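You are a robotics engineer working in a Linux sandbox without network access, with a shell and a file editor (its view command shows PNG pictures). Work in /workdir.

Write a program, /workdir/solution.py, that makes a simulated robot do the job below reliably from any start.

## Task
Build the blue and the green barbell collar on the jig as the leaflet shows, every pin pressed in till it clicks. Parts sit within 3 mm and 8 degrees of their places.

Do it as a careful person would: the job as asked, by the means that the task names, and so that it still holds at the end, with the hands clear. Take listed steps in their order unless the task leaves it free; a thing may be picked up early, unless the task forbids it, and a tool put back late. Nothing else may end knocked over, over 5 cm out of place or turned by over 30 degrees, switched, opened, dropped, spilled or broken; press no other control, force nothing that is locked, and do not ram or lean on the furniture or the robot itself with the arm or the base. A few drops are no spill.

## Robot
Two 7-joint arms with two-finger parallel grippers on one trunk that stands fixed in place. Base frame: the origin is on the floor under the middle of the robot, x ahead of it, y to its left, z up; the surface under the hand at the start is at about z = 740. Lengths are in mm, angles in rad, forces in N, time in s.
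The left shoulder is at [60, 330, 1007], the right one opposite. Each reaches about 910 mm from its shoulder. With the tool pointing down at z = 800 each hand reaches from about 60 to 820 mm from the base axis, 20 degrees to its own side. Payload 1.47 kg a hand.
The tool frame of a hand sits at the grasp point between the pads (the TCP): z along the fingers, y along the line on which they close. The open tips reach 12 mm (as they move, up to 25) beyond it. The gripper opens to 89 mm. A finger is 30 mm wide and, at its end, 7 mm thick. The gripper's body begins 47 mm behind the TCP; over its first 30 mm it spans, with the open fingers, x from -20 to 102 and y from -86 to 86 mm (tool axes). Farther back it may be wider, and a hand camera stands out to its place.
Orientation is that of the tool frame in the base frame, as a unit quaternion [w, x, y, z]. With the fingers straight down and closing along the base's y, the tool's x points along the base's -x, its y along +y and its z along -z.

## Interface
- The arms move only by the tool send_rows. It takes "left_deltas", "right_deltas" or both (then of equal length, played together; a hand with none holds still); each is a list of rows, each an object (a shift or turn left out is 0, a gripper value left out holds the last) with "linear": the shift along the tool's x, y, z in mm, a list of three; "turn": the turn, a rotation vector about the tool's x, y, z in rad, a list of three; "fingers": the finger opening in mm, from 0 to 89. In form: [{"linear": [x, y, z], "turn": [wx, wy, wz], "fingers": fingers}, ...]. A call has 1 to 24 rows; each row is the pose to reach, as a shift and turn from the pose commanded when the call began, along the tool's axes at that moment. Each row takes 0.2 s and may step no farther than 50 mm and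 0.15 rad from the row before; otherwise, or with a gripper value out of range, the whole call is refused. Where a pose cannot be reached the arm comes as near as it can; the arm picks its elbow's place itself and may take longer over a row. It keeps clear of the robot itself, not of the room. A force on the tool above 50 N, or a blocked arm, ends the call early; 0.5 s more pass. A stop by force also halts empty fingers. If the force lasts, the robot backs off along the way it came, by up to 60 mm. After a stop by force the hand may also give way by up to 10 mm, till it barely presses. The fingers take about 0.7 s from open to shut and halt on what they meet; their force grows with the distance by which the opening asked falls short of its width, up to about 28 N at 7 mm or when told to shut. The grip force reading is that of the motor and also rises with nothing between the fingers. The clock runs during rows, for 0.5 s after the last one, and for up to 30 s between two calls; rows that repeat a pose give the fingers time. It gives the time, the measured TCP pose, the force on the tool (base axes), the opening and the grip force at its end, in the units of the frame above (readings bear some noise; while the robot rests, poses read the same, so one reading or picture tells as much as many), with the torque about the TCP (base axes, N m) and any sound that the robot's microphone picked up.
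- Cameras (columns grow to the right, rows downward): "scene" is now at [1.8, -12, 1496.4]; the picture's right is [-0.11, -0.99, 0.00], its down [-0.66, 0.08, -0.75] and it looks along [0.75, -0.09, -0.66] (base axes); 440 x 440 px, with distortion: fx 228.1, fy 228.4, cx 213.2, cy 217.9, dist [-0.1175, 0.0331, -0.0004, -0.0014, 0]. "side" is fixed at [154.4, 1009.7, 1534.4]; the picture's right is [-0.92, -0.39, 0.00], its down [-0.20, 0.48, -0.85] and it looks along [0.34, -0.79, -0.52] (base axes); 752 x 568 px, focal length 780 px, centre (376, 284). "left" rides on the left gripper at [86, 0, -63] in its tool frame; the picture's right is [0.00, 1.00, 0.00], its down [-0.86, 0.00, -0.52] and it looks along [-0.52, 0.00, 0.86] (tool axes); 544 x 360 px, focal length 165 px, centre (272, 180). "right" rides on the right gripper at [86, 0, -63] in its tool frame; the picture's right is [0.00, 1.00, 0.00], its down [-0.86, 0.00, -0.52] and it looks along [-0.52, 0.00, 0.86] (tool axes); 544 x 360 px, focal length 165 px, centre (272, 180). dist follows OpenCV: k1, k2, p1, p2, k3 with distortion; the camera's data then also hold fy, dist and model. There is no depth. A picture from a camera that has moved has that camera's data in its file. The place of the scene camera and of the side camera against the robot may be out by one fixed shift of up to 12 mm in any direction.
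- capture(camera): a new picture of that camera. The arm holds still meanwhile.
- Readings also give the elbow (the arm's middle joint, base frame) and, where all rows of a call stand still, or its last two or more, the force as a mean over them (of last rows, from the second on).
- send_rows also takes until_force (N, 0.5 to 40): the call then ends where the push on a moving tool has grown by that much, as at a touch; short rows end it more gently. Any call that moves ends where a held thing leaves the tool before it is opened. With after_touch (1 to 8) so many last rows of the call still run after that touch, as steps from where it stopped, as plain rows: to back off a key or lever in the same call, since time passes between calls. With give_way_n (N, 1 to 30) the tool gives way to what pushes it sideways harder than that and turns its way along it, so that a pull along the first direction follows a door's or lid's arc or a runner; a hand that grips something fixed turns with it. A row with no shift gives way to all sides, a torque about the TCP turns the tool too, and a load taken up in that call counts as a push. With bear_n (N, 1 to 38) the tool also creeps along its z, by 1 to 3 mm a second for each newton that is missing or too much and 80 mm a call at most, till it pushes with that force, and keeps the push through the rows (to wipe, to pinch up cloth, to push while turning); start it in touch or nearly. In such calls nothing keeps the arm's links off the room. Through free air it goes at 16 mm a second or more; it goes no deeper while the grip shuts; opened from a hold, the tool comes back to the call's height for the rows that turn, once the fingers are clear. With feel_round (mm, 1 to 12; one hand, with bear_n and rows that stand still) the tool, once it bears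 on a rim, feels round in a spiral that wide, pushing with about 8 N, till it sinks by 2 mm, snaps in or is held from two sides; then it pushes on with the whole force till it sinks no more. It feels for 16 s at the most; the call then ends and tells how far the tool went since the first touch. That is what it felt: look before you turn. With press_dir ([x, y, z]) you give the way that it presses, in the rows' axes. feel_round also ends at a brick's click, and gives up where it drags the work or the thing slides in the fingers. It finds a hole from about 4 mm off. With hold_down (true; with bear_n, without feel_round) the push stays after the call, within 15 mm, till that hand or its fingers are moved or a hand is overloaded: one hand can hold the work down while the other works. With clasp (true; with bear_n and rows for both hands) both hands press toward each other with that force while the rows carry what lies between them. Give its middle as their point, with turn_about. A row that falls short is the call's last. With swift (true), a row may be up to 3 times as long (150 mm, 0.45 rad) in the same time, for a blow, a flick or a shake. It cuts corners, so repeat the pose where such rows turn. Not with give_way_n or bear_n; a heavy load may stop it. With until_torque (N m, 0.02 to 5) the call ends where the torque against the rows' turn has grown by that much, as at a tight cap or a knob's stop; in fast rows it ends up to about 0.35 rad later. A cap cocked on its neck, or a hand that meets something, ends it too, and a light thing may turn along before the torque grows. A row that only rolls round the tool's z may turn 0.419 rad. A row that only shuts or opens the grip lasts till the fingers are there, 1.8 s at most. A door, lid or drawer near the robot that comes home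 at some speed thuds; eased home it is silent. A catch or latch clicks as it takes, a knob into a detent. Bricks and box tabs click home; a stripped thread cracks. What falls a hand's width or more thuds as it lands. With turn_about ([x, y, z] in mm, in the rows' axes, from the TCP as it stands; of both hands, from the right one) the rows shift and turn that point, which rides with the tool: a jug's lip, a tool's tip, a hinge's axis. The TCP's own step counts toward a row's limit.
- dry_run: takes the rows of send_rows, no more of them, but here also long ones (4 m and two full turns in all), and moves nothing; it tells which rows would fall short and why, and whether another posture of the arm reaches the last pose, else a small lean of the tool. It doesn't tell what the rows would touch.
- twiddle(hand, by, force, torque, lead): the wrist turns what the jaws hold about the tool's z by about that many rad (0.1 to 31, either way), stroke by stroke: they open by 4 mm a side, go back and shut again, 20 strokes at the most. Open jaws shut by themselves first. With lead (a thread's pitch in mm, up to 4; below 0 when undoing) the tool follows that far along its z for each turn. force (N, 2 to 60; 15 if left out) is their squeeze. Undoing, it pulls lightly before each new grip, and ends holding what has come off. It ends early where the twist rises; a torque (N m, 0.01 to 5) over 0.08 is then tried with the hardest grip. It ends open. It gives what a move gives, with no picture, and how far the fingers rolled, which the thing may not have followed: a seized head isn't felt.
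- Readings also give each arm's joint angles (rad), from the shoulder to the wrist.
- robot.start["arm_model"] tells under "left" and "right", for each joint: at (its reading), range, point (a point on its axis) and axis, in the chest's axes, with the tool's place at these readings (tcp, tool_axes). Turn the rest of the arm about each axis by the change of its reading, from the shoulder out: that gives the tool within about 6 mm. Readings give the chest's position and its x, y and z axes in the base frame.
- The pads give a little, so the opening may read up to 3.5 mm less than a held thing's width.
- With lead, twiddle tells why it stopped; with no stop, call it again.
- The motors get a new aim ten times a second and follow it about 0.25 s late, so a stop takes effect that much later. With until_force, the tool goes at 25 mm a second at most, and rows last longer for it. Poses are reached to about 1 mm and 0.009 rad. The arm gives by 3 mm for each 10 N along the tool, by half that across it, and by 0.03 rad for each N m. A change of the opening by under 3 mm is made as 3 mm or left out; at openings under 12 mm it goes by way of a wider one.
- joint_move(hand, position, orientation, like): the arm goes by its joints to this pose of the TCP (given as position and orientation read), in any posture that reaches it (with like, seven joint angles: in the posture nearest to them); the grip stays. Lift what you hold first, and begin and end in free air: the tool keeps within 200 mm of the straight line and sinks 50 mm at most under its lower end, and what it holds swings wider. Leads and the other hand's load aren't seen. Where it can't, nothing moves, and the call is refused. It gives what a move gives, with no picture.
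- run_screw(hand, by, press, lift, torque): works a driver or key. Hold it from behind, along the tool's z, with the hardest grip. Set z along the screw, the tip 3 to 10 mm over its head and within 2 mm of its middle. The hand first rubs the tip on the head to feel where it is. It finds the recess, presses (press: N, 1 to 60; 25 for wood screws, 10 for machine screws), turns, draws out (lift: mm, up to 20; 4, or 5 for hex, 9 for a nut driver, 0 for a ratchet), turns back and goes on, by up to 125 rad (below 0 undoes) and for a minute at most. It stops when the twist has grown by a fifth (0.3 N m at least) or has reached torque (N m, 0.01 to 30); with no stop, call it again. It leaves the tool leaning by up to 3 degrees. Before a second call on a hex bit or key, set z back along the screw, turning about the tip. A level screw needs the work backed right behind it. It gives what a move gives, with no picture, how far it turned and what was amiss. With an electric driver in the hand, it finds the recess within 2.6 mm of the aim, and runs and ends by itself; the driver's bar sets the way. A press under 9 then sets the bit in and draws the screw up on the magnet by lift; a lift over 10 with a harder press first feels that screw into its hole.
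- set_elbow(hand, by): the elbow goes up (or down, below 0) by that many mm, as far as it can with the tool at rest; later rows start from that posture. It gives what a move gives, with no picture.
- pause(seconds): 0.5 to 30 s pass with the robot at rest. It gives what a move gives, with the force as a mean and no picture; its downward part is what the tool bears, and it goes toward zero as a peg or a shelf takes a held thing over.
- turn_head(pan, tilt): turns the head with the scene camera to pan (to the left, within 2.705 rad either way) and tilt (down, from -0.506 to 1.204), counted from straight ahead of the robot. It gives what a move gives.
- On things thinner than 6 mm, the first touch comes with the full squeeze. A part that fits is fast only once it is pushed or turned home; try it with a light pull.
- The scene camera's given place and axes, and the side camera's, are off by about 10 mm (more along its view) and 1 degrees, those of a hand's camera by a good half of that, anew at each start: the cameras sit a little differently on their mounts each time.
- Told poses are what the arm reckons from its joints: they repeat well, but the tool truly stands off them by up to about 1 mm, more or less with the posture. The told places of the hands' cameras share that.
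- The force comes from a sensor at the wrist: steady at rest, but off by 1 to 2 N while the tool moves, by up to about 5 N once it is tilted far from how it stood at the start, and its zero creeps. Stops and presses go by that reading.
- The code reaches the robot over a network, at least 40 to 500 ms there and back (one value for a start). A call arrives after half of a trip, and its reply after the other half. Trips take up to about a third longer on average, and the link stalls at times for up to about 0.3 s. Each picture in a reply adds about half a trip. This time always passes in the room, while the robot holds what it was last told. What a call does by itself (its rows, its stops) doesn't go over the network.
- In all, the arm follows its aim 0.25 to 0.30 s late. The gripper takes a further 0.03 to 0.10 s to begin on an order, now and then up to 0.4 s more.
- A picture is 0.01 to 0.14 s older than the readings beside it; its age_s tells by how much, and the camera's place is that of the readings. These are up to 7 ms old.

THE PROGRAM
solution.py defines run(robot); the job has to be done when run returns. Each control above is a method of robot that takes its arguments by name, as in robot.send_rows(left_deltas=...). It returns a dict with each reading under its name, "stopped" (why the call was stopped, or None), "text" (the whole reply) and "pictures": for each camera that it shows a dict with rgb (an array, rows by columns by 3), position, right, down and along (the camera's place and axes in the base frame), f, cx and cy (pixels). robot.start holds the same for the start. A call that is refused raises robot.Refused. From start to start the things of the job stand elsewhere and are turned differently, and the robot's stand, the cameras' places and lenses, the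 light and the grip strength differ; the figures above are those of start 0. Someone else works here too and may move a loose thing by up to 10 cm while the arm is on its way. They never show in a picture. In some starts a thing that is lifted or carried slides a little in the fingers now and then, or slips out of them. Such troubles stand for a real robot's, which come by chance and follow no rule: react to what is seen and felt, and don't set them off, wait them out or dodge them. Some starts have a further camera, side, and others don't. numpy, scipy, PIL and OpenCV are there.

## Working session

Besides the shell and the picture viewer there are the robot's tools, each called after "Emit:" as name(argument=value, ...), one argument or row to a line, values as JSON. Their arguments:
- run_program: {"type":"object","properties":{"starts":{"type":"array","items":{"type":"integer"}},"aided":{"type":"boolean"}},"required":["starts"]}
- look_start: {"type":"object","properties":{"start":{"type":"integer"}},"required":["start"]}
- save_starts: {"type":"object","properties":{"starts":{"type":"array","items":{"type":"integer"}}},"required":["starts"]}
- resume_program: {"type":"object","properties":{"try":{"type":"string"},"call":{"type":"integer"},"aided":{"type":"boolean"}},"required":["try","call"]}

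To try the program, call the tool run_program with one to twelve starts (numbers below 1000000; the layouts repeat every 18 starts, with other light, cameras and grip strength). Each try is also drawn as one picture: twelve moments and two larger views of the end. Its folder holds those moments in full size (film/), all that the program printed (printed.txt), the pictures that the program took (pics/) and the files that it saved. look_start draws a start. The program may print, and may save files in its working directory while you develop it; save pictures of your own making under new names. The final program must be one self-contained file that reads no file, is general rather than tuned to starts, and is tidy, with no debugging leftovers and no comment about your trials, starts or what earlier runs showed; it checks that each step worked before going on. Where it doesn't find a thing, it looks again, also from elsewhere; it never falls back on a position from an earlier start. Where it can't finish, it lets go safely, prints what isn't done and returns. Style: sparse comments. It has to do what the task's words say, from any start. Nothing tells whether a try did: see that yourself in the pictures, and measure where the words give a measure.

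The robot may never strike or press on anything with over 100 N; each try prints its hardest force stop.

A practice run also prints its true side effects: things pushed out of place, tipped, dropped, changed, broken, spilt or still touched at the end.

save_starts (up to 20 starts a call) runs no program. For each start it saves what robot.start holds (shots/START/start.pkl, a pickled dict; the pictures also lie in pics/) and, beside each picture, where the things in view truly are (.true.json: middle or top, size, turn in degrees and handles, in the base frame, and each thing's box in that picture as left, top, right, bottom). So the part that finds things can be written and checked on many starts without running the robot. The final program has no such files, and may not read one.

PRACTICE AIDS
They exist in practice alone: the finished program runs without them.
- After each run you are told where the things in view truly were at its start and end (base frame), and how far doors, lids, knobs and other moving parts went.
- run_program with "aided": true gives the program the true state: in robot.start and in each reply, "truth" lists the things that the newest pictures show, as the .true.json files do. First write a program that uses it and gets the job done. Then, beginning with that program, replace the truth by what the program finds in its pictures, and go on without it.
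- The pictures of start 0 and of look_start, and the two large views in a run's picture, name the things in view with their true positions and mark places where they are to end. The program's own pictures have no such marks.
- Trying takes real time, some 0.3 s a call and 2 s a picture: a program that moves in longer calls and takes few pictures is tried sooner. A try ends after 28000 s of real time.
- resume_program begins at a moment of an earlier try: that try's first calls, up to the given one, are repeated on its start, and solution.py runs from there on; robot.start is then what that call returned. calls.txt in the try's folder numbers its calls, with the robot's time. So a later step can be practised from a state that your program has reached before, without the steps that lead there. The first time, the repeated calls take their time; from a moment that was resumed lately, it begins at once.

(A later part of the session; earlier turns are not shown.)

View /workdir/v/side0.png

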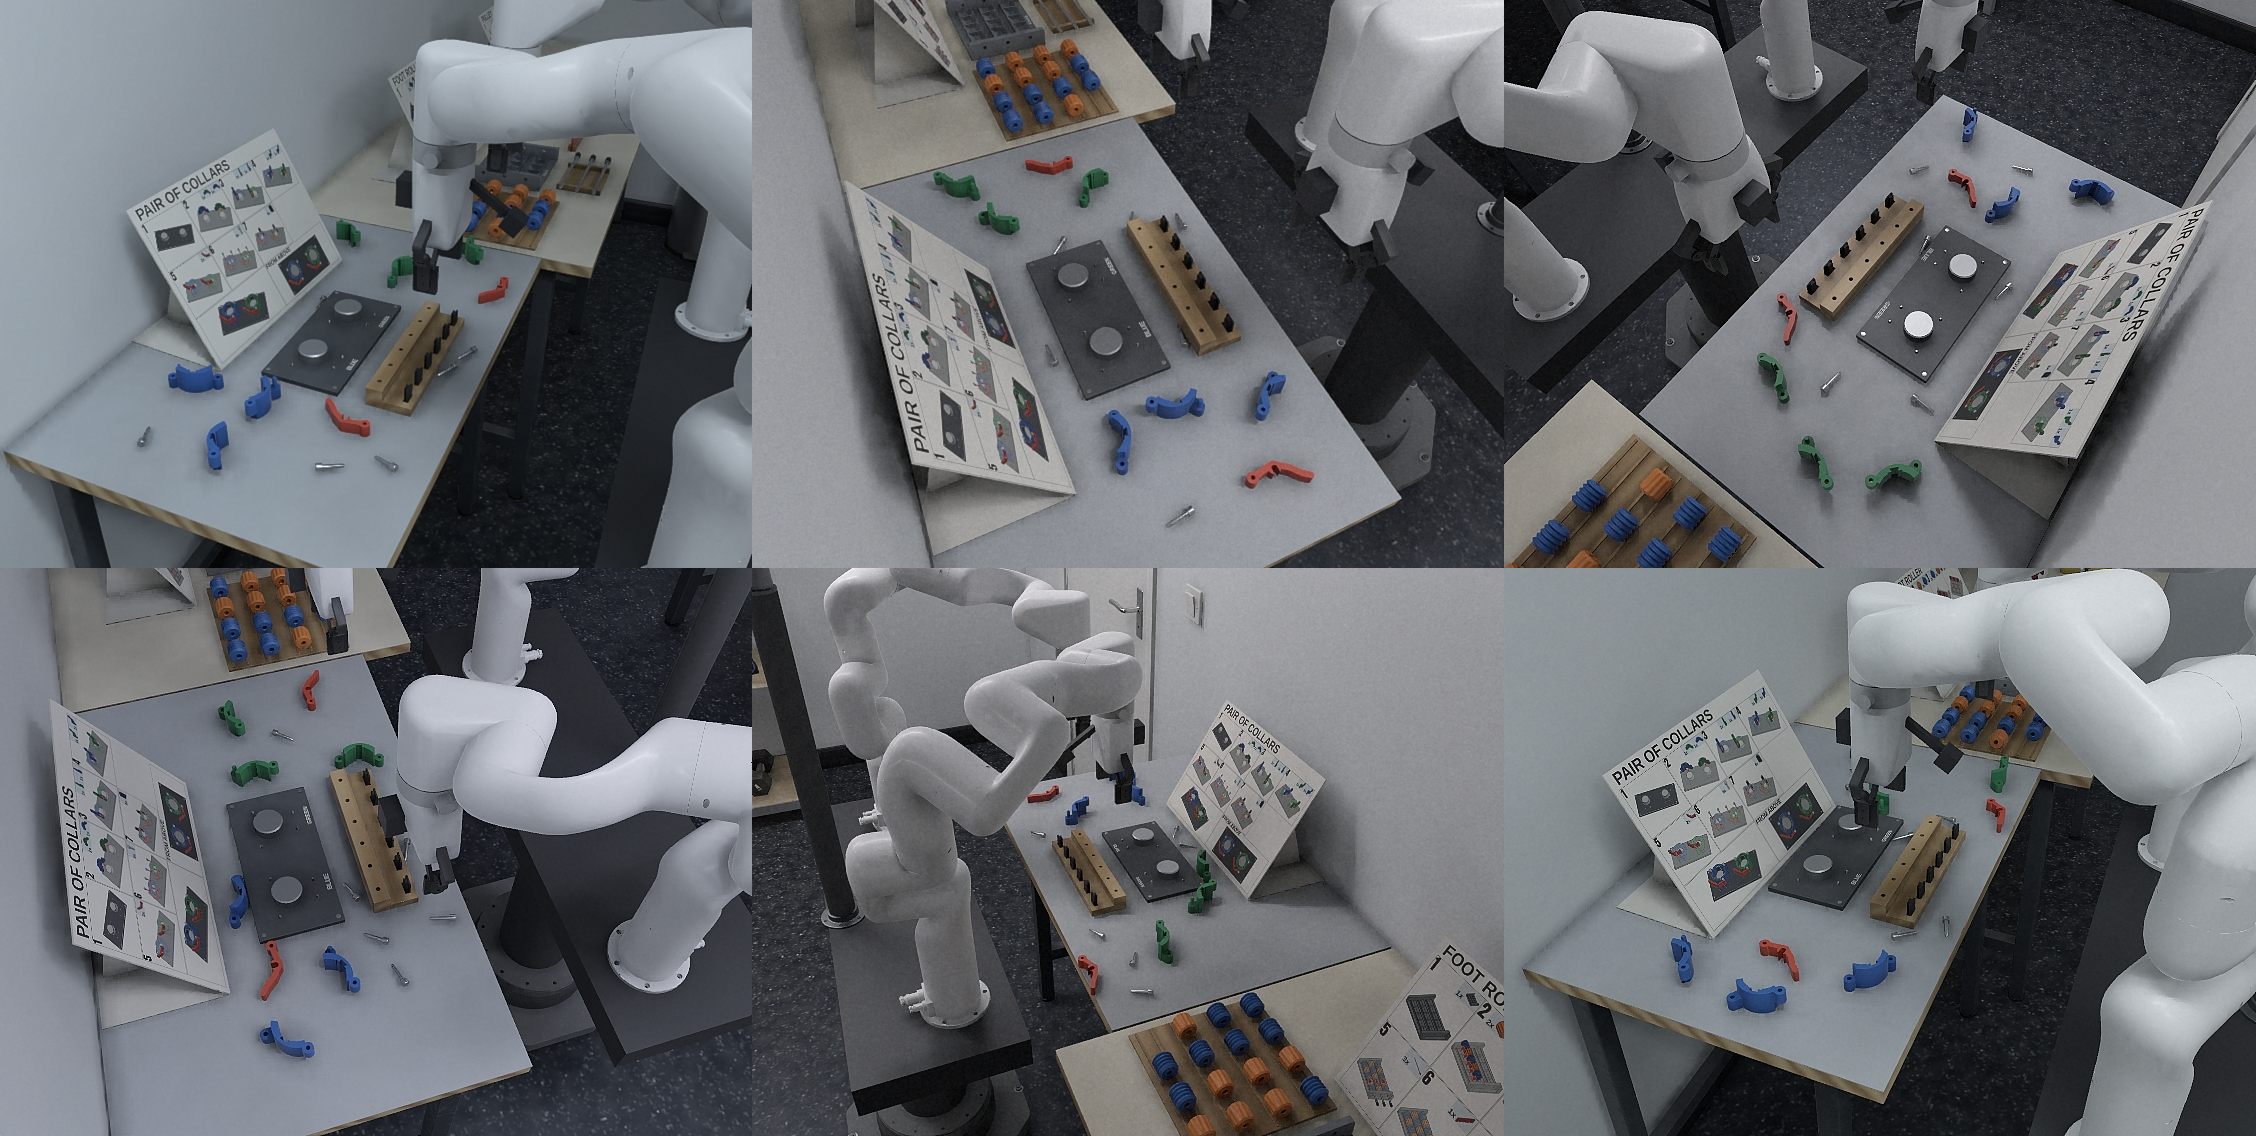

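View /workdir/v/side1.png

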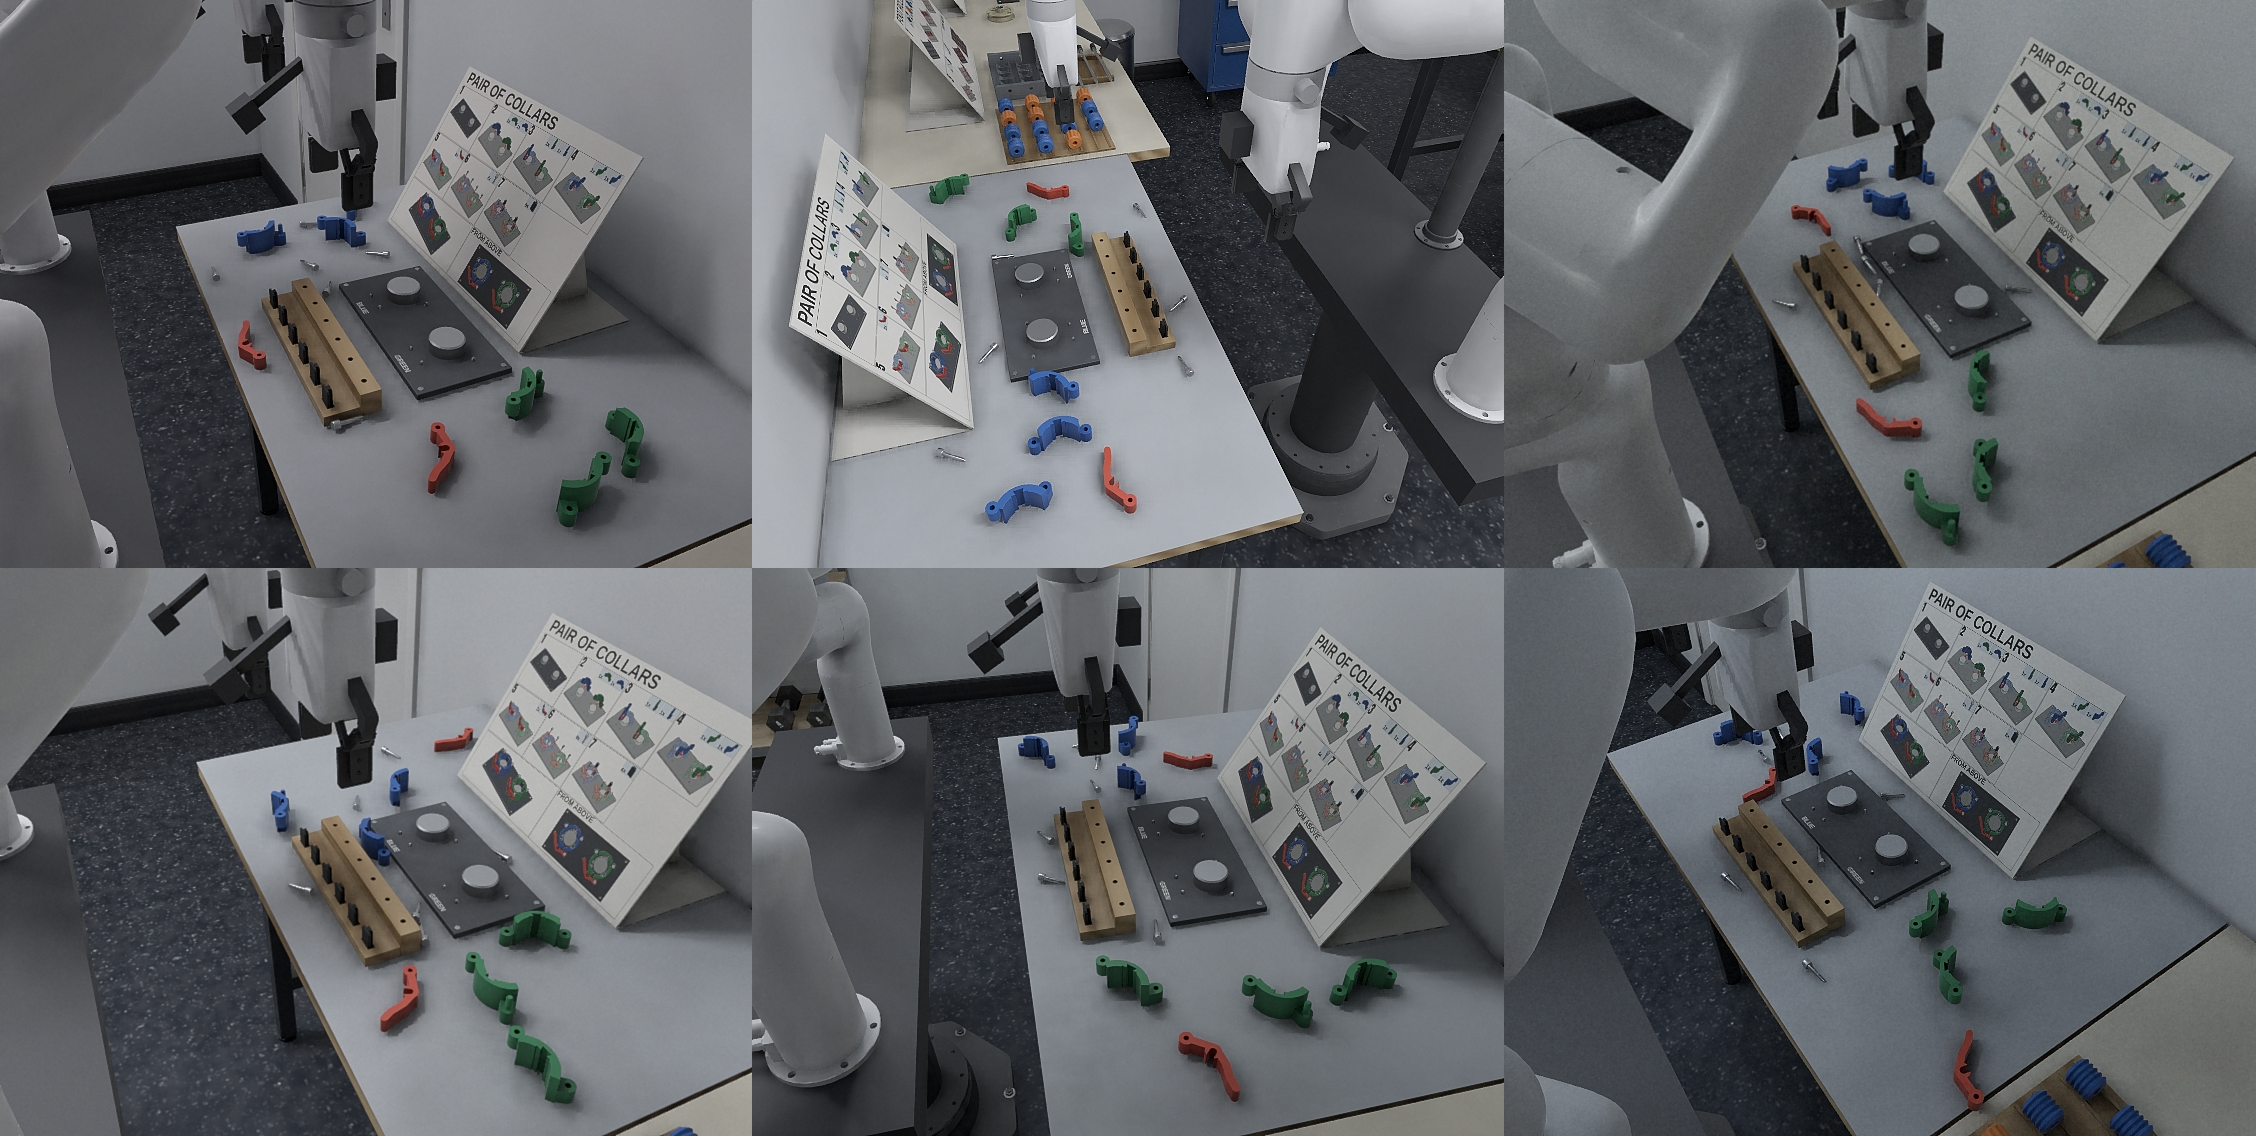

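View /workdir/v/side2.png

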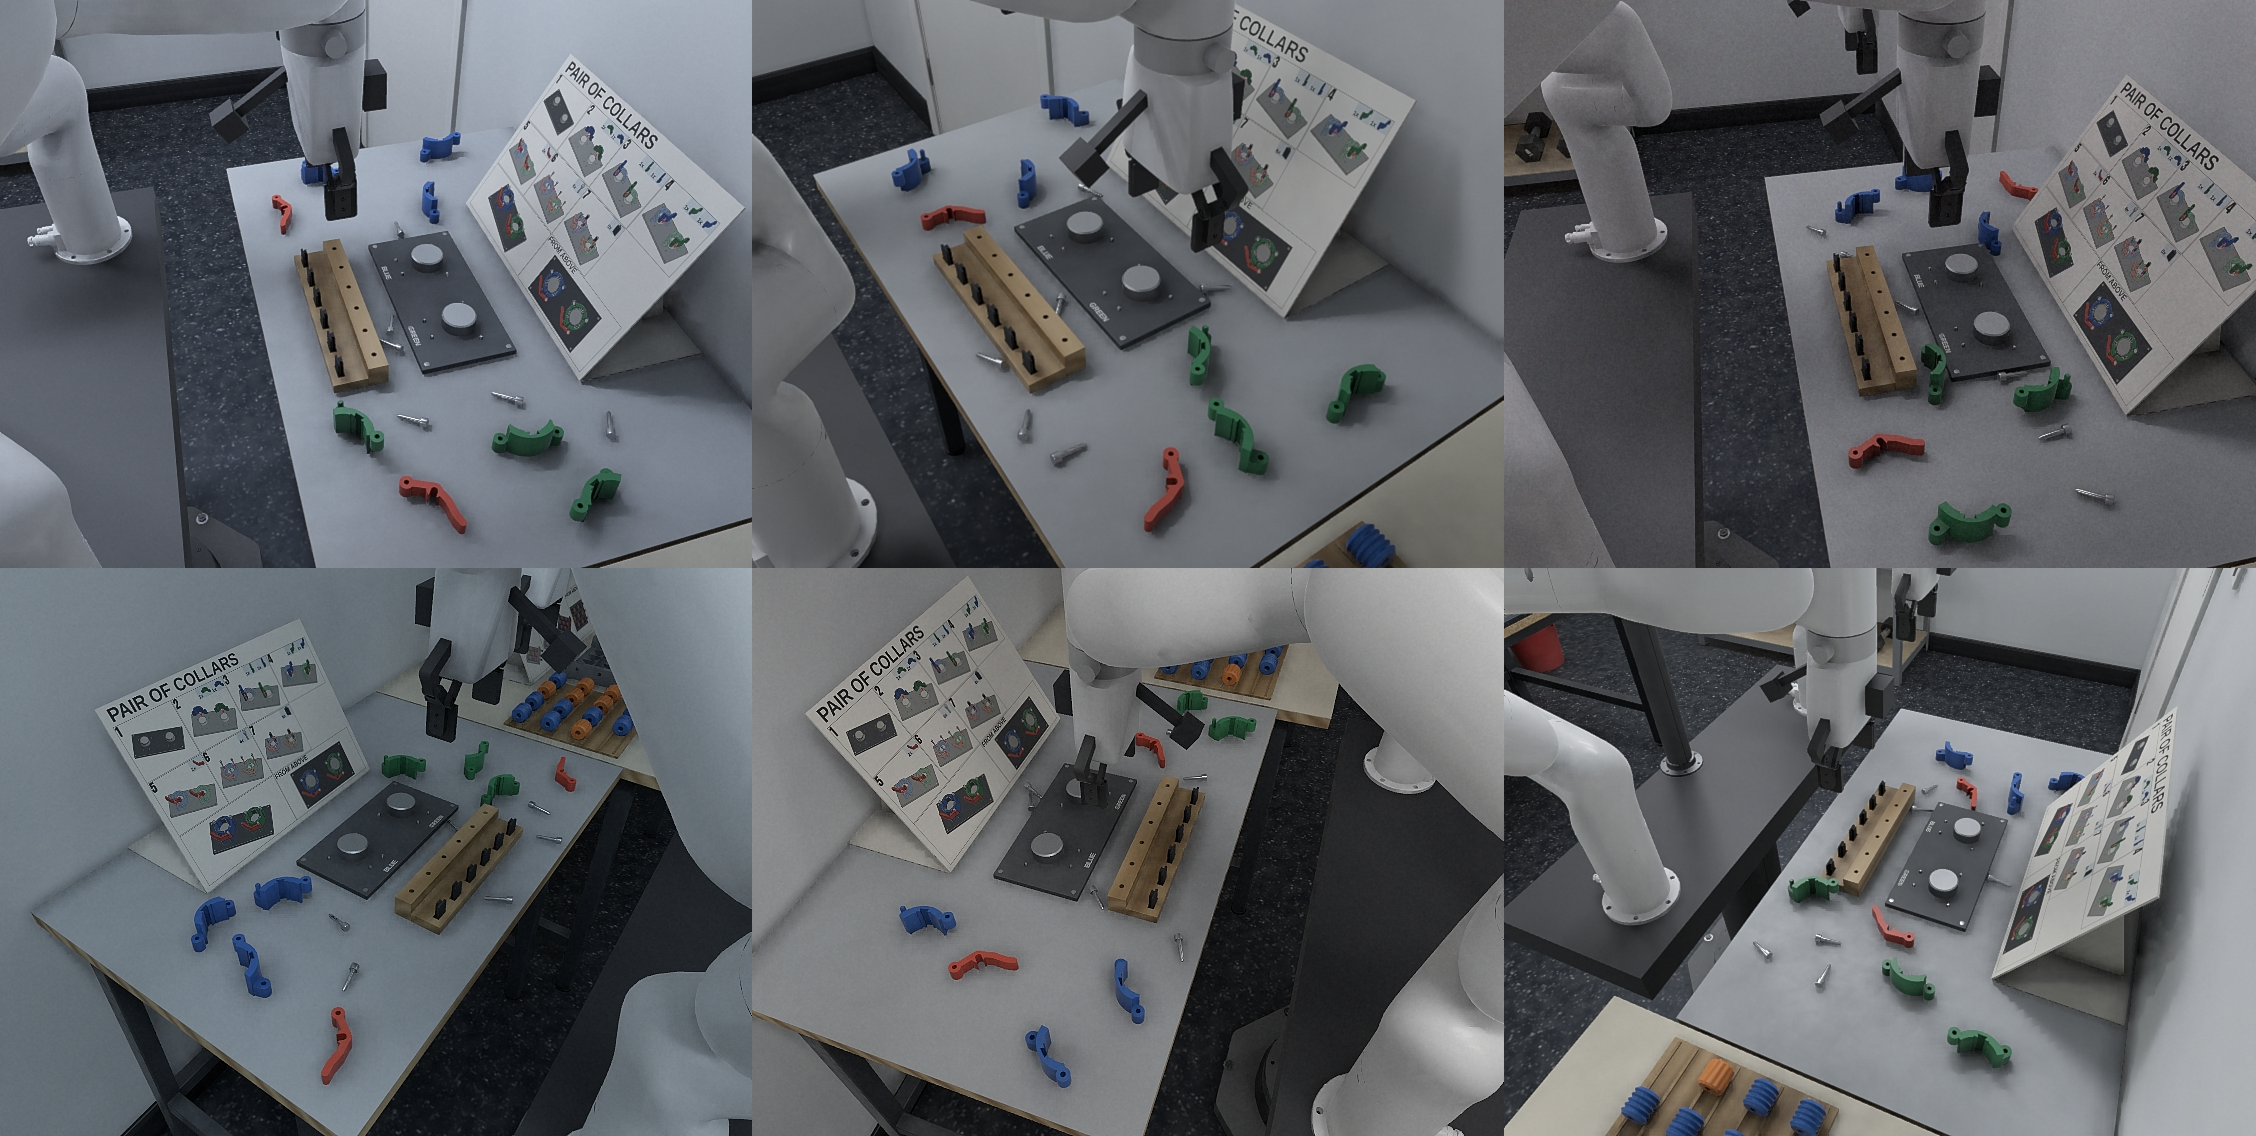

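```bash
cd /workdir; python3 - <<'E'
import json,glob
for s in range(18):
    T={}
    for f in glob.glob(f'shots/{s}/pics/*.true.json'):
        for t in json.load(open(f))['things']:
            T[(t['name'],tuple(t['centre']))]=t
    print('--',s)
    pads=[t for t in T.values() if t['name']=='rubber pad']
    print('  pads',len(pads),sorted([(t['centre'][1],t['centre'][0],t['yaw']) for t in pads])[::5])
    print('  '+'; '.join(f"{t['name'][:7]} {t['centre'][0]:.0f},{t['centre'][1]:.0f},{t['centre'][2]:.0f} y{t['yaw']:.0f}"+(f" t{t['tilt']}" if t['tilt'] else '') for k,t in sorted(T.items()) if t['name']!='rubber pad'))
E
```

```text
-- 0
  pads 6 [(-118.0, 487.0, 0.0), (112.0, 487.0, 0.0)]
  catch j 693,207,760 y-18; catch j 804,-348,760 y36; hinge j 642,-250,760 y-105; hinge j 818,207,760 y21; hinge p 441,-53,745 y131 t84; hinge p 819,336,745 y-69 t84; lever j 535,-384,760 y61; lever j 698,326,760 y49; locking 452,-265,750 y-88; locking 558,187,750 y-180
-- 1
  pads 6 [(-218.0, 487.0, 0.0), (12.0, 487.0, 0.0)]
  catch j 623,103,760 y-127; catch j 795,-462,760 y-147; hinge j 565,-367,760 y-144; hinge j 715,119,760 y76; hinge p 670,-260,745 y40 t84; hinge p 687,244,745 y78 t84; lever j 492,144,760 y-30; lever j 750,-347,760 y55; locking 541,250,750 y0; locking 615,-461,750 y-177
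-- 2
  pads 6 [(-68.0, 437.0, 0.0), (162.0, 437.0, 0.0)]
  catch j 454,421,760 y-178; catch j 626,-295,760 y-133; hinge j 487,-225,760 y-23; hinge j 616,287,760 y-101; hinge p 430,276,745 y133 t84; hinge p 596,396,745 y-169 t84; lever j 731,-242,760 y163; lever j 736,409,760 y135; locking 432,-136,750 y156; locking 527,283,750 y173
-- 3
  pads 6 [(-118.0, 387.0, 0.0), (112.0, 387.0, 0.0)]
  catch j 528,224,760 y1; catch j 575,-188,760 y60; hinge j 385,-173,760 y167; hinge j 653,56,760 y76; hinge p 443,250,745 y-4 t84; hinge p 474,86,745 y-70 t84; lever j 588,-325,760 y36; lever j 631,309,760 y67; locking 424,-365,750 y88; locking 631,188,750 y-91
-- 4
  pads 6 [(-168.0, 387.0, 0.0), (62.0, 387.0, 0.0)]
  catch j 471,181,760 y-73; catch j 604,-238,760 y-80; hinge j 639,221,760 y88; hinge j 657,-130,760 y72; hinge p 356,144,745 y-165 t84; hinge p 668,-35,745 y-31 t84; lever j 468,-336,760 y7; lever j 636,320,760 y88; locking 306,-357,750 y105; locking 421,305,750 y35
-- 5
  pads 6 [(-218.0, 437.0, 0.0), (12.0, 437.0, 0.0)]
  catch j 614,-281,760 y-160; catch j 711,250,760 y18; hinge j 441,163,760 y56; hinge j 705,-443,760 y8; hinge p 376,14,745 y-179 t84; hinge p 477,-283,745 y-15 t84; lever j 419,-459,760 y-157; lever j 572,273,760 y124; locking 389,-324,750 y-42; locking 583,184,750 y-5
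-- 6
  pads 6 [(-218.0, 387.0, 0.0), (12.0, 387.0, 0.0)]
  catch j 422,205,760 y83; catch j 613,-303,760 y103; hinge j 622,275,760 y44; hinge j 685,-412,760 y-114; hinge p 525,248,745 y-8 t84; hinge p 591,106,745 y68 t84; lever j 554,175,760 y67; lever j 591,-454,760 y-48; locking 332,-63,750 y-72; locking 473,-344,750 y79
-- 7
  pads 6 [(-118.0, 487.0, 0.0), (112.0, 487.0, 0.0)]
  catch j 678,175,760 y32; catch j 798,-380,760 y89; hinge j 673,-238,760 y-134; hinge j 682,255,760 y-178; hinge p 715,-155,745 y-109 t84; hinge p 831,243,745 y149 t84; lever j 575,-164,760 y-168; lever j 746,344,760 y-56; locking 600,-337,750 y175; locking 620,340,750 y119
-- 8
  pads 6 [(-218.0, 387.0, 0.0), (12.0, 387.0, 0.0)]
  catch j 355,-435,760 y-7; catch j 580,103,760 y27; hinge j 505,-299,760 y52; hinge j 673,180,760 y-46; hinge p 493,38,745 y-101 t84; hinge p 665,-172,745 y57 t85; lever j 433,-421,760 y164; lever j 554,219,760 y-69; locking 370,-299,750 y-33; locking 448,133,750 y132
-- 9
  pads 6 [(-118.0, 487.0, 0.0), (112.0, 487.0, 0.0)]
  catch j 478,200,760 y142; catch j 588,-247,760 y-11; hinge j 577,77,760 y90; hinge j 689,-186,760 y-27; hinge p 577,-77,745 y125 t84; hinge p 726,321,745 y-64 t84; lever j 575,-362,760 y34; lever j 677,191,760 y166; locking 488,-210,750 y63; locking 851,311,750 y33
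-- 10
  pads 6 [(-218.0, 387.0, 0.0), (12.0, 387.0, 0.0)]
  catch j 516,94,760 y176; catch j 585,-405,760 y35; hinge j 371,240,760 y-50; hinge j 698,-397,760 y8; hinge p 458,268,745 y-174 t84; hinge p 476,-246,745 y151 t84; lever j 418,-339,760 y72; lever j 547,254,760 y-9; locking 481,-464,750 y136; locking 640,161,750 y-1
-- 11
  pads 6 [(-68.0, 387.0, 0.0), (162.0, 387.0, 0.0)]
  catch j 543,-157,760 y93; catch j 731,332,760 y153; hinge j 517,387,760 y-33; hinge j 670,-239,760 y150; hinge p 531,317,745 y85 t84; hinge p 587,354,745 y-166 t84; lever j 506,-251,760 y174; lever j 595,242,760 y169; locking 449,-364,750 y-104; locking 487,234,750 y46
-- 12
  pads 6 [(-68.0, 387.0, 0.0), (162.0, 387.0, 0.0)]
  catch j 384,-167,760 y-171; catch j 461,391,760 y-151; hinge j 586,-238,760 y172; hinge j 631,265,760 y77; hinge p 460,-162,745 y-147 t84; hinge p 469,-30,745 y129 t84; lever j 625,-329,760 y138; lever j 706,426,760 y-63; locking 374,308,750 y108; locking 444,-283,750 y145
-- 13
  pads 6 [(-268.0, 337.0, 0.0), (-38.0, 337.0, 0.0)]
  catch j 374,185,760 y110; catch j 508,-366,760 y118; hinge j 512,63,760 y-122; hinge j 627,-502,760 y5; hinge p 319,-388,745 y-1 t84; hinge p 588,5,745 y25 t85; lever j 471,-481,760 y21; lever j 663,210,760 y56; locking 375,-483,750 y58; locking 382,52,750 y175
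-- 14
  pads 6 [(-68.0, 387.0, 0.0), (162.0, 387.0, 0.0)]
  catch j 451,322,760 y-91; catch j 599,-148,760 y86; hinge j 476,-81,760 y-98; hinge j 648,204,760 y87; hinge p 474,62,745 y-164 t84; hinge p 579,-100,745 y6 t84; lever j 450,-303,760 y-79; lever j 577,389,760 y-94; locking 386,-188,750 y-161; locking 756,341,750 y-44
-- 15
  pads 6 [(-118.0, 387.0, 0.0), (112.0, 387.0, 0.0)]
  catch j 598,211,760 y114; catch j 639,-176,760 y91; hinge j 456,-215,760 y-110; hinge j 645,310,760 y-80; hinge p 335,26,745 y24 t84; hinge p 504,198,745 y57 t84; lever j 537,-279,760 y-156; lever j 539,339,760 y-95; locking 380,-345,750 y144; locking 383,360,750 y-42
-- 16
  pads 6 [(-118.0, 387.0, 0.0), (112.0, 387.0, 0.0)]
  catch j 371,-326,760 y85; catch j 680,252,760 y78; hinge j 377,259,760 y-53; hinge j 470,-377,760 y-125; hinge p 329,167,745 y-175 t84; hinge p 403,-185,745 y20 t84; lever j 433,377,760 y74; lever j 622,-285,760 y-112; locking 499,-230,750 y-20; locking 574,286,750 y47
-- 17
  pads 6 [(-168.0, 337.0, 0.0), (62.0, 337.0, 0.0)]
  catch j 328,-221,760 y-88; catch j 584,155,760 y-8; hinge j 534,-319,760 y168; hinge j 682,228,760 y-6; hinge p 418,124,745 y62 t84; hinge p 611,-69,745 y68 t84; lever j 434,227,760 y-87; lever j 661,-381,760 y116; locking 477,-235,750 y-4; locking 494,128,750 y146
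```

Emit:
look_start(
  start=2,
)

```text
clock: 0.0
left_position: [461.3, 268.4, 985.5]
left_orientation: [0.001, -0.002, 1.0, -0.002]
left_force: [0.0, 0.0, 0.0]
left_wrist_torque: [0.0, 0.0, 0.0]
left_finger_gap: 88.8
left_grip_force: 0.1
left_joint angles: [1.56, -0.712, -1.138, 2.18, -0.649, 1.358, -2.443]
left_elbow: [105.9, 505.0, 1243.1]
right_position: [433.0, -161.9, 1019.0]
right_orientation: [0.0, -0.001, 1.0, 0.0]
right_force: [0.0, 0.0, 0.0]
right_wrist_torque: [0.0, 0.0, 0.0]
right_finger_gap: 88.8
right_grip_force: 0.1
right_joint angles: [1.159, -0.298, -0.654, 2.131, -0.188, 1.257, -2.557]
right_elbow: [71.1, -385.1, 1299.1]
chest position: [0.0, -0.1, 1007.0]
chest axes: [[1.0, 0.0004, 0.0], [-0.0004, 1.0, 0.0], [0.0, 0.0, 1.0]]
head pan, tilt: [0.082, 0.817]
pictures: runs/002_start2/pics/000_scene.png, runs/002_start2/pics/000_right.png, runs/002_start2/pics/000_left.png, runs/002_start2/pics/000_side.png
```

```bash
cd /workdir; python3 - <<'E'
import json,numpy as np
c=json.load(open('shots/0/pics/000_side.json'))
P=np.array(c['position']);R=np.array([c['right'],c['down'],c['along']])
def ray(u,v): return R.T@np.array([(u-c['cx'])/c['f'],(v-c['cy'])/c['f'],1])
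def hit(u,v,z): d=ray(u,v); return P+d*(z-P[2])/d[2]
def hy(u,v,y): d=ray(u,v); return P+d*(y-P[1])/d[1]
f=lambda x,y:(110+x/3,110+y/3)
a=hit(*f(333,778),740);b=hit(*f(697,452),740);print(a,b)
print(hy(*f(50,303),a[1]),hy(*f(490,57),b[1]))
for p in [(457,785),(680,850),(873,588),(675,541)]: print('jig',hit(*f(*p),746))
for p in [(608,715),(713,590)]: print('boss',hit(*f(*p),765))
for p in [(770,878),(900,915),(1063,640)]: print('rack',hit(*f(*p),740))
print('pad',hit(*f(893,835),780))
print('table',hit(5,455,740),hit(388,567,740),hit(540,262,740))
E
```

```text
[799.03114    160.83612533 740.        ] [ 770.41161375 -249.37155024  740.        ]
[ 938.09832668  160.83612533 1004.58425407] [ 912.52614866 -249.37155024 1003.00968941]
jig [728.3533249  145.80613674 746.        ]
jig [592.02919894 147.87995596 746.        ]
jig [ 592.39882652 -128.48802243  746.        ]
jig [ 729.28441033 -129.97530683  746.        ]
boss [669.45326112  78.28745815 765.        ]
boss [669.83169746 -60.87355242 765.        ]
rack [542.1940583  143.42381878 740.        ]
rack [469.24571937 143.86700225 740.        ]
rack [ 469.05451644 -128.68156643  740.        ]
pad [478.78093512 131.54663121 780.        ]
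table [974.13543839 455.19985272 740.        ] [392.6407554  417.38840077 740.        ] [ 394.61663512 -404.62454774  740.        ]
```

```bash
mkdir -p /workdir/dev; cd /workdir; cat > dev/base.py <<'E'
import numpy as np, pickle, time
from scipy.spatial.transform import Rotation as Rot
def qR(q): return Rot.from_quat([q[1],q[2],q[3],q[0]]).as_matrix()
def rv(v): return Rot.from_rotvec(v).as_matrix()
DOWN=np.diag([-1.,1,-1])
def Rz(a): return rv([0,0,a])
def Ry(a): return rv([0,a,0])
class Bot:
    def __init__(s,robot):
        s.r=robot; s.last=robot.start; s.shots=[]
    def pose(s,h): return np.array(s.last[h+'_position'],float),qR(s.last[h+'_orientation'])
    def go(s,h,p,R=None,f=None,step=45,ang=0.14,**kw):
        p=np.array(p,float)
        while True:
            p0,R0=s.pose(h)
            if R is None: R=R0
            d=R0.T@(p-p0); w=Rot.from_matrix(R0.T@R).as_rotvec()
            n=max(1,int(np.ceil(max(np.linalg.norm(d)/step,np.linalg.norm(w)/ang))))
            rows=[]
            for i in range(1,min(n,24)+1):
                r={'linear':(d*i/n).tolist(),'turn':(w*i/n).tolist()}
                if f is not None: r['fingers']=f
                rows.append(r)
            s.last=s.r.send_rows(**{h+'_deltas':rows},**kw)
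            if s.last['stopped']: print('STOP',s.last['stopped']); break
            if n<=24: break
        return s.last
    def cap(s,c,tag=''):
        r=s.r.capture(camera=c); s.last={**s.last,**r}
        s.shots.append((tag,c,r)); return r
    def save(s,n='shots.pkl'): pickle.dump(s.shots,open(n,'wb'))
E
cat > dev/e1.py <<'E'
def run(robot):
    b=Bot(robot)
    print(dir(robot))
    b.go('right',[430,-400,1070],DOWN)
    print(b.last['text'],b.last.keys(),b.last['pictures'].keys())
    R=Ry(-np.radians(20))@DOWN
    for y in (110,20,-70,-160):
        for s in (0.85,0.55,0.25):
            pl=np.array([795+140*s,y,740+265*s]); n=np.array([-0.883,0,0.469])
            cam=pl+n*135+np.array([0.469,0,0.883])*30
            b.go('left',cam-R@np.array([86,0,-63.]),R)
            print(b.last['clock'],b.last['left_position'],cam-R@np.array([86,0,-63.]))
            r=b.cap('left',f'{y}_{s}')
    print(r['text'],r.keys())
    b.go('left',[500,100,1000],DOWN)
    b.save()
E
cat dev/base.py dev/e1.py > solution.py
python3 - <<'E'
import sys; sys.path.insert(0,'/workdir/dev')
from base import *
R=Ry(-np.radians(20))@DOWN
print(R)
for s in (0.85,0.55,0.25):
    pl=np.array([795+140*s,0,740+265*s]); n=np.array([-0.883,0,0.469])
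    cam=pl+n*135+np.array([0.469,0,0.883])*30
    t=cam-R@np.array([86,0,-63.]); print(t,(t-pl)@n, (t+R@[0,0,25]-pl)@n,(t+R@[-50,0,-120]-pl)@n)
E
```

```text
[[-0.93969262  0.          0.34202014]
 [ 0.          1.          0.        ]
 [-0.34202014  0.         -0.93969262]]
[ 911.22583442    0.         1025.26809722] 30.598075804232366 12.030085161603486 86.25737404214017
[869.22583442   0.         945.76809722] 30.598075804232366 12.030085161603486 86.25737404214017
[827.22583442   0.         866.26809722] 30.598075804232366 12.030085161603486 86.25737404214017
```

```bash
cd /workdir; cat > dev/e1.py <<'E'
def run(robot):
    b=Bot(robot)
    print(dir(robot))
    b.go('right',[400,-400,1070],DOWN)
    print(b.last['text'],b.last.keys(),b.last['pictures'].keys())
    R=Ry(-np.radians(55))@DOWN
    for y in (100,10,-80,-170):
        for s in (0.85,0.55,0.25):
            pl=np.array([795+140*s,y,740+265*s]); n=np.array([-0.883,0,0.469])
            cam=pl+n*118-np.array([0.469,0,0.883])*(15 if s>0.3 else -25)
            t=cam-R@np.array([86,0,-63.])
            b.go('left',t,R)
            print(b.last['clock'],b.last['left_position'],t,(t-pl)@n)
            r=b.cap('left',f'{y}_{s}')
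    print(r['text'],r.keys())
    b.go('left',[500,100,1000],DOWN)
    b.save()
E
cat dev/base.py dev/e1.py > solution.py
```

```text
(no output)
```

Emit:
run_program(
  starts=[0],
  aided=true,
)

```text
start 0: the program ran to its end; ended at 23 s after 26 calls; force stops 0; side effects: none; picture: runs/003_start0/film.png
truly, at the start (base frame, mm): hinge jaw middle [818.0, 207.0, 760.0], turned 21.0 degrees; catch jaw middle [693.0, 207.0, 760.0], turned -18.0 degrees; lever jaw middle [698.0, 326.0, 760.0], turned 49.0 degrees; locking lever middle [558.0, 187.0, 750.0], turned -180.0 degrees; rubber pad middle [487.0, 112.0, 760.0], turned 0.0 degrees; rubber pad middle [487.0, 66.0, 760.0], turned 0.0 degrees; rubber pad middle [487.0, 20.0, 760.0], turned 0.0 degrees; hinge jaw middle [642.0, -250.0, 760.0], turned -105.0 degrees; catch jaw middle [804.0, -348.0, 760.0], turned 36.0 degrees; lever jaw middle [535.0, -384.0, 760.0], turned 61.0 degrees; locking lever middle [452.0, -265.0, 750.0], turned -88.0 degrees; rubber pad middle [487.0, -26.0, 760.0], turned 0.0 degrees; rubber pad middle [487.0, -72.0, 760.0], turned 0.0 degrees; rubber pad middle [487.0, -118.0, 760.0], turned 0.0 degrees; hinge pin middle [819.0, 336.0, 745.0], turned -69.0 degrees; hinge pin middle [441.0, -53.0, 745.0], turned 131.0 degrees
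truly, at the end (base frame, mm): hinge jaw middle [818.0, 207.0, 760.0], turned 21.0 degrees; catch jaw middle [693.0, 207.0, 760.0], turned -18.0 degrees; lever jaw middle [698.0, 326.0, 760.0], turned 49.0 degrees; locking lever middle [558.0, 187.0, 750.0], turned -180.0 degrees; rubber pad middle [487.0, 112.0, 760.0], turned 0.0 degrees; rubber pad middle [487.0, 66.0, 760.0], turned 0.0 degrees; rubber pad middle [487.0, 20.0, 760.0], turned 0.0 degrees; hinge jaw middle [642.0, -250.0, 760.0], turned -105.0 degrees; catch jaw middle [804.0, -348.0, 760.0], turned 36.0 degrees; lever jaw middle [535.0, -384.0, 760.0], turned 61.0 degrees; locking lever middle [452.0, -265.0, 750.0], turned -88.0 degrees; rubber pad middle [487.0, -26.0, 760.0], turned 0.0 degrees; rubber pad middle [487.0, -72.0, 760.0], turned 0.0 degrees; rubber pad middle [487.0, -118.0, 760.0], turned 0.0 degrees; hinge pin middle [819.0, 336.0, 745.0], turned -69.0 degrees; hinge pin middle [441.0, -53.0, 745.0], turned 131.0 degrees
__static_attributes__', '__str__', '__subclasshook__', '__weakref__', '_answer', '_n', 'start']
clock: 1.8
left_position: [429.6, 172.1, 1040.0]
left_orientation: [0.001, -0.005, 1.0, 0.003]
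left_force: [0.0, 0.5, 0.2]
left_wrist_torque: [-0.05, 0.01, -0.01]
left_finger_gap: 88.9
left_grip_force: 0.0
left_joint angles: [0.682, -0.269, -0.244, 2.101, -0.072, 1.304, -2.667]
left_elbow: [46.0, 358.2, 1303.0]
right_position: [399.5, -400.6, 1069.6]
right_orientation: [0.001, 0.0, 1.0, 0.002]
right_force: [0.0, -0.1, -0.1]
right_wrist_torque: [0.01, 0.01, 0.01]
right_finger_gap: 88.9
right_grip_force: 0.1
right_joint angles: [1.108, -0.873, -0.845, 2.129, -0.611, 1.658, -2.723]
right_elbow: [5.0, -528.1, 1222.0]
right joints allow a turn about the tool's z of: [6.283, -1.047]
chest position: [0.1, 0.1, 1007.0]
chest axes: [[1.0, -0.0001, 0.0], [0.0001, 1.0, 0.0], [0.0, 0.0, 1.0]]
head pan, tilt: [-0.115, 0.723] dict_keys(['stopped', 'text', 'clock', 'left_position', 'left_orientation', 'left_force', 'left_wrist_torque', 'left_finger_gap', 'left_grip_force', 'left_joint angles', 'left_elbow', 'right_position', 'right_orientation', 'right_force', 'right_wrist_torque', 'right_finger_gap', 'right_grip_force', 'right_joint angles', 'right_elbow', "right joints allow a turn about the tool's z of", 'chest position', 'chest axes', 'head pan, tilt', 'truth', 'pictures']) dict_keys([])
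4.9 [903.0, 98.7, 1041.2] [ 903.70515232  100.         1041.65876032] 44.92605909410976
6.8 [862.8, 99.6, 962.8] [861.70515232 100.         962.15876032] 44.9260590941097
8.1 [838.9, 100.0, 917.2] [838.46515232 100.         917.97876032] 44.92605909410974
10.1 [887.7, 32.9, 1012.1] [ 903.70515232   10.         1041.65876032] 44.92605909410976
11.4 [861.2, 10.7, 962.1] [861.70515232  10.         962.15876032] 44.9260590941097
12.7 [837.9, 9.9, 918.5] [838.46515232  10.         917.97876032] 44.92605909410974
13.9 [863.9, -26.4, 968.1] [ 903.70515232  -80.         1041.65876032] 44.92605909410976
15.0 [862.4, -28.8, 966.8] [861.70515232 -80.         962.15876032] 44.9260590941097
16.2 [841.0, -71.3, 925.7] [838.46515232 -80.         917.97876032] 44.92605909410974
17.4 [841.2, -71.1, 925.7] [ 903.70515232 -170.         1041.65876032] 44.92605909410976
18.5 [840.2, -72.2, 926.6] [ 861.70515232 -170.          962.15876032] 44.9260590941097
19.6 [839.8, -73.0, 926.7] [ 838.46515232 -170.          917.97876032] 44.92605909410974
taken dict_keys(['stopped', 'text', 'taken', 'truth', 'pictures'])
```

```bash
cd /workdir; ls -R runs/003_start0 | head -70; head -30 runs/003_start0/calls.txt | cut -c1-250; head -c 1500 runs/003_start0/printed.txt
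```

```text
runs/003_start0:
calls.txt
film
film.png
pics
printed.txt
shots.pkl
solution.py

runs/003_start0/film:
00_0s.png
01_0s.png
02_7s.png
03_7s.png
04_7s.png
05_13s.png
06_13s.png
07_18s.png
08_18s.png
09_18s.png
10_23s.png
11_23s.png

runs/003_start0/pics:
000_left.json
000_left.png
000_right.json
000_right.png
000_scene.json
000_scene.png
000_side.json
000_side.png
003_left.json
003_left.png
006_left.json
006_left.png
008_left.json
008_left.png
010_left.json
010_left.png
012_left.json
012_left.png
015_left.json
015_left.png
017_left.json
017_left.png
019_left.json
019_left.png
021_left.json
021_left.png
023_left.json
023_left.png
026_left.json
026_left.png
028_left.json
028_left.png
1 1.8 s send_rows
2 4.9 s send_rows
3 4.9 s capture
4 6.8 s send_rows
5 6.9 s capture
6 8.1 s send_rows
7 8.2 s capture
8 10.1 s send_rows
9 10.1 s capture
10 11.4 s send_rows
11 11.4 s capture
12 12.7 s send_rows
13 12.7 s capture
14 13.9 s send_rows
15 13.9 s capture
16 15.0 s send_rows
17 15.0 s capture
18 16.2 s send_rows
19 16.3 s capture
20 17.4 s send_rows
21 17.5 s capture
22 18.5 s send_rows
23 18.6 s capture
24 19.6 s send_rows
25 19.7 s capture
26 22.6 s send_rows
['Refused', '__class__', '__copy__', '__deepcopy__', '__delattr__', '__dict__', '__dir__', '__doc__', '__eq__', '__firstlineno__', '__format__', '__ge__', '__getattr__', '__getattribute__', '__getstate__', '__gt__', '__hash__', '__init__', '__init_subclass__', '__le__', '__lt__', '__module__', '__ne__', '__new__', '__reduce__', '__reduce_ex__', '__repr__', '__setattr__', '__sizeof__', '__static_attributes__', '__str__', '__subclasshook__', '__weakref__', '_answer', '_n', 'start']
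clock: 1.8
left_position: [429.6, 172.1, 1040.0]
left_orientation: [0.001, -0.005, 1.0, 0.003]
left_force: [0.0, 0.5, 0.2]
left_wrist_torque: [-0.05, 0.01, -0.01]
left_finger_gap: 88.9
left_grip_force: 0.0
left_joint angles: [0.682, -0.269, -0.244, 2.101, -0.072, 1.304, -2.667]
left_elbow: [46.0, 358.2, 1303.0]
right_position: [399.5, -400.6, 1069.6]
right_orientation: [0.001, 0.0, 1.0, 0.002]
right_force: [0.0, -0.1, -0.1]
right_wrist_torque: [0.01, 0.01, 0.01]
right_finger_gap: 88.9
right_grip_force: 0.1
right_joint angles: [1.108, -0.873, -0.845, 2.129, -0.611, 1.658, -2.723]
right_elbow: [5.0, -528.1, 1222.0]
right joints allow a turn about the tool's z of: [6.283, -1.047]
chest position: [0.1, 0.1, 1007.0]
chest axes: [[1.0, -0.0001, 0.0], [0.0001, 1.0, 0.0], [0.0, 0.0, 1.0]]
head pan, tilt: [-0.115, 0.723] dict_keys(['stopped', 'text', 'clock', 'left_position', 'left_orientation', 'left_force', 'left_wrist_torque', 'left_finger_gap', 'left_grip_force', 'left_joint angles', 'left_elbow', 'right_
```

View /workdir/runs/003_start0/film.png

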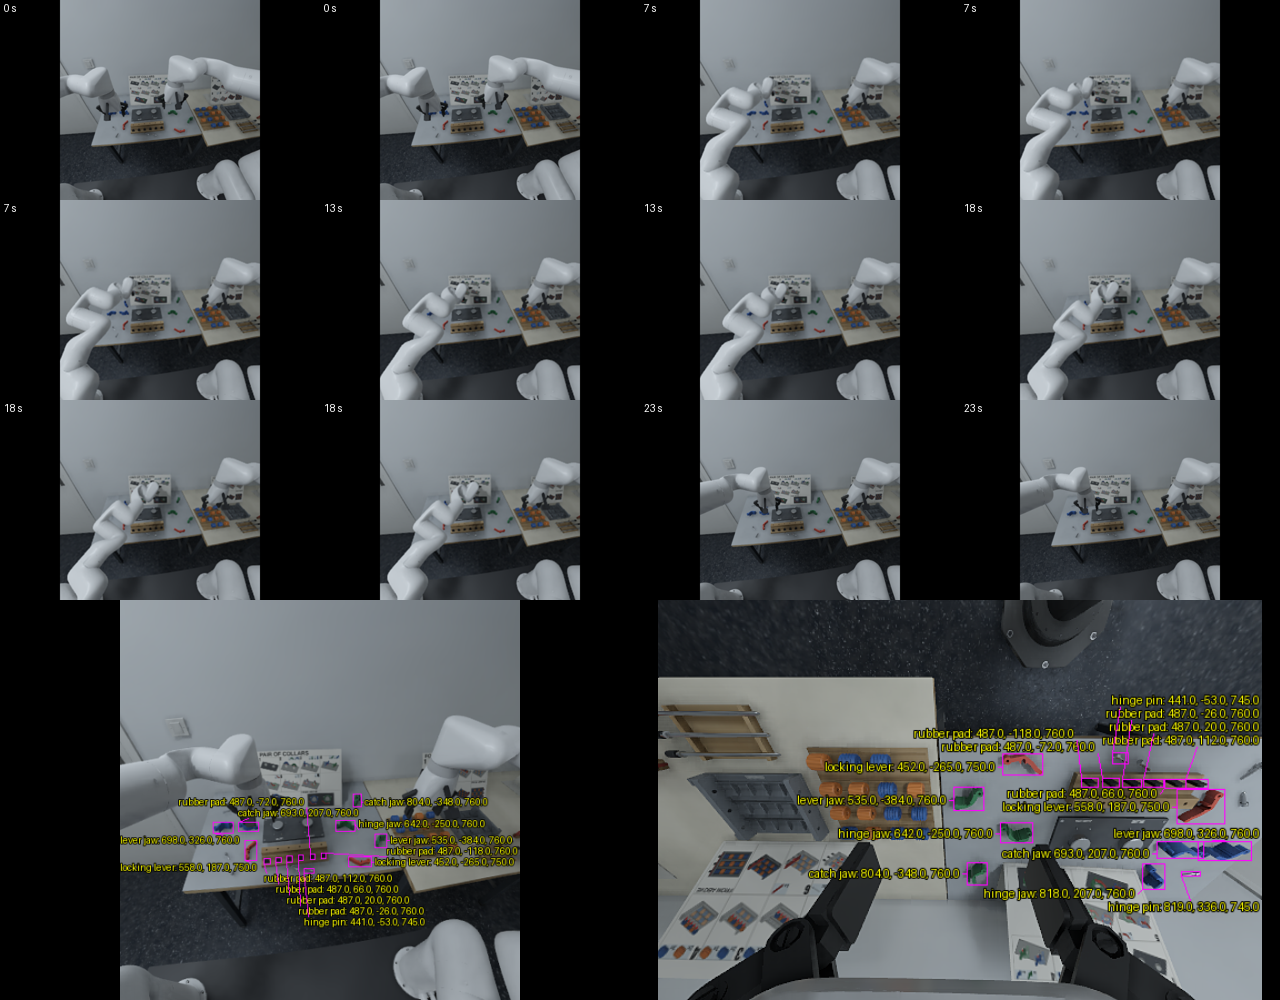

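```bash
cd /workdir; cat > dev/rect.py <<'E'
import numpy as np,cv2,json
from PIL import Image
def load(p):
    c=json.load(open(p+'.json')); c['rgb']=np.array(Image.open(p+'.png').convert('RGB')); return c
def proj(c,X):
    R=np.array([c['right'],c['down'],c['along']]); q=(X-np.array(c['position']))@R.T
    return np.stack([c['cx']+c['f']*q[...,0]/q[...,2],c['cy']+c['f']*q[...,1]/q[...,2]],-1)
def rect(c,o,ex,ey,w,h,s,interp=cv2.INTER_CUBIC):
    u,v=np.meshgrid((np.arange(int(w*s))-w*s/2)/s,(np.arange(int(h*s))-h*s/2)/s)
    X=np.array(o)+u[...,None]*np.array(ex)+v[...,None]*np.array(ey)
    p=proj(c,X).astype(np.float32)
    return cv2.remap(c['rgb'],p[...,0],p[...,1],interp)
def sheet(ims,n,path):
    h=max(i.shape[0] for i in ims);w=max(i.shape[1] for i in ims)
    W=np.zeros((h*((len(ims)+n-1)//n),w*n,3),np.uint8)
    for k,i in enumerate(ims):
        if i.ndim==2: i=np.dstack([i]*3)
        W[k//n*h:k//n*h+i.shape[0],k%n*w:k%n*w+i.shape[1]]=i
    Image.fromarray(W).save(path)
E
python3 - <<'E'
import sys; sys.path.insert(0,'dev')
from rect import *
ims=[]
for n in ['003','006','008','012','015','021']:
    c=load(f'runs/003_start0/pics/{n}_left')
    ims.append(cv2.resize(c['rgb'][::-1,::-1].copy(),None,fx=1.5,fy=1.5,interpolation=cv2.INTER_CUBIC))
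sheet(ims,2,'v/a.png')
E
```

```text
(no output)
```

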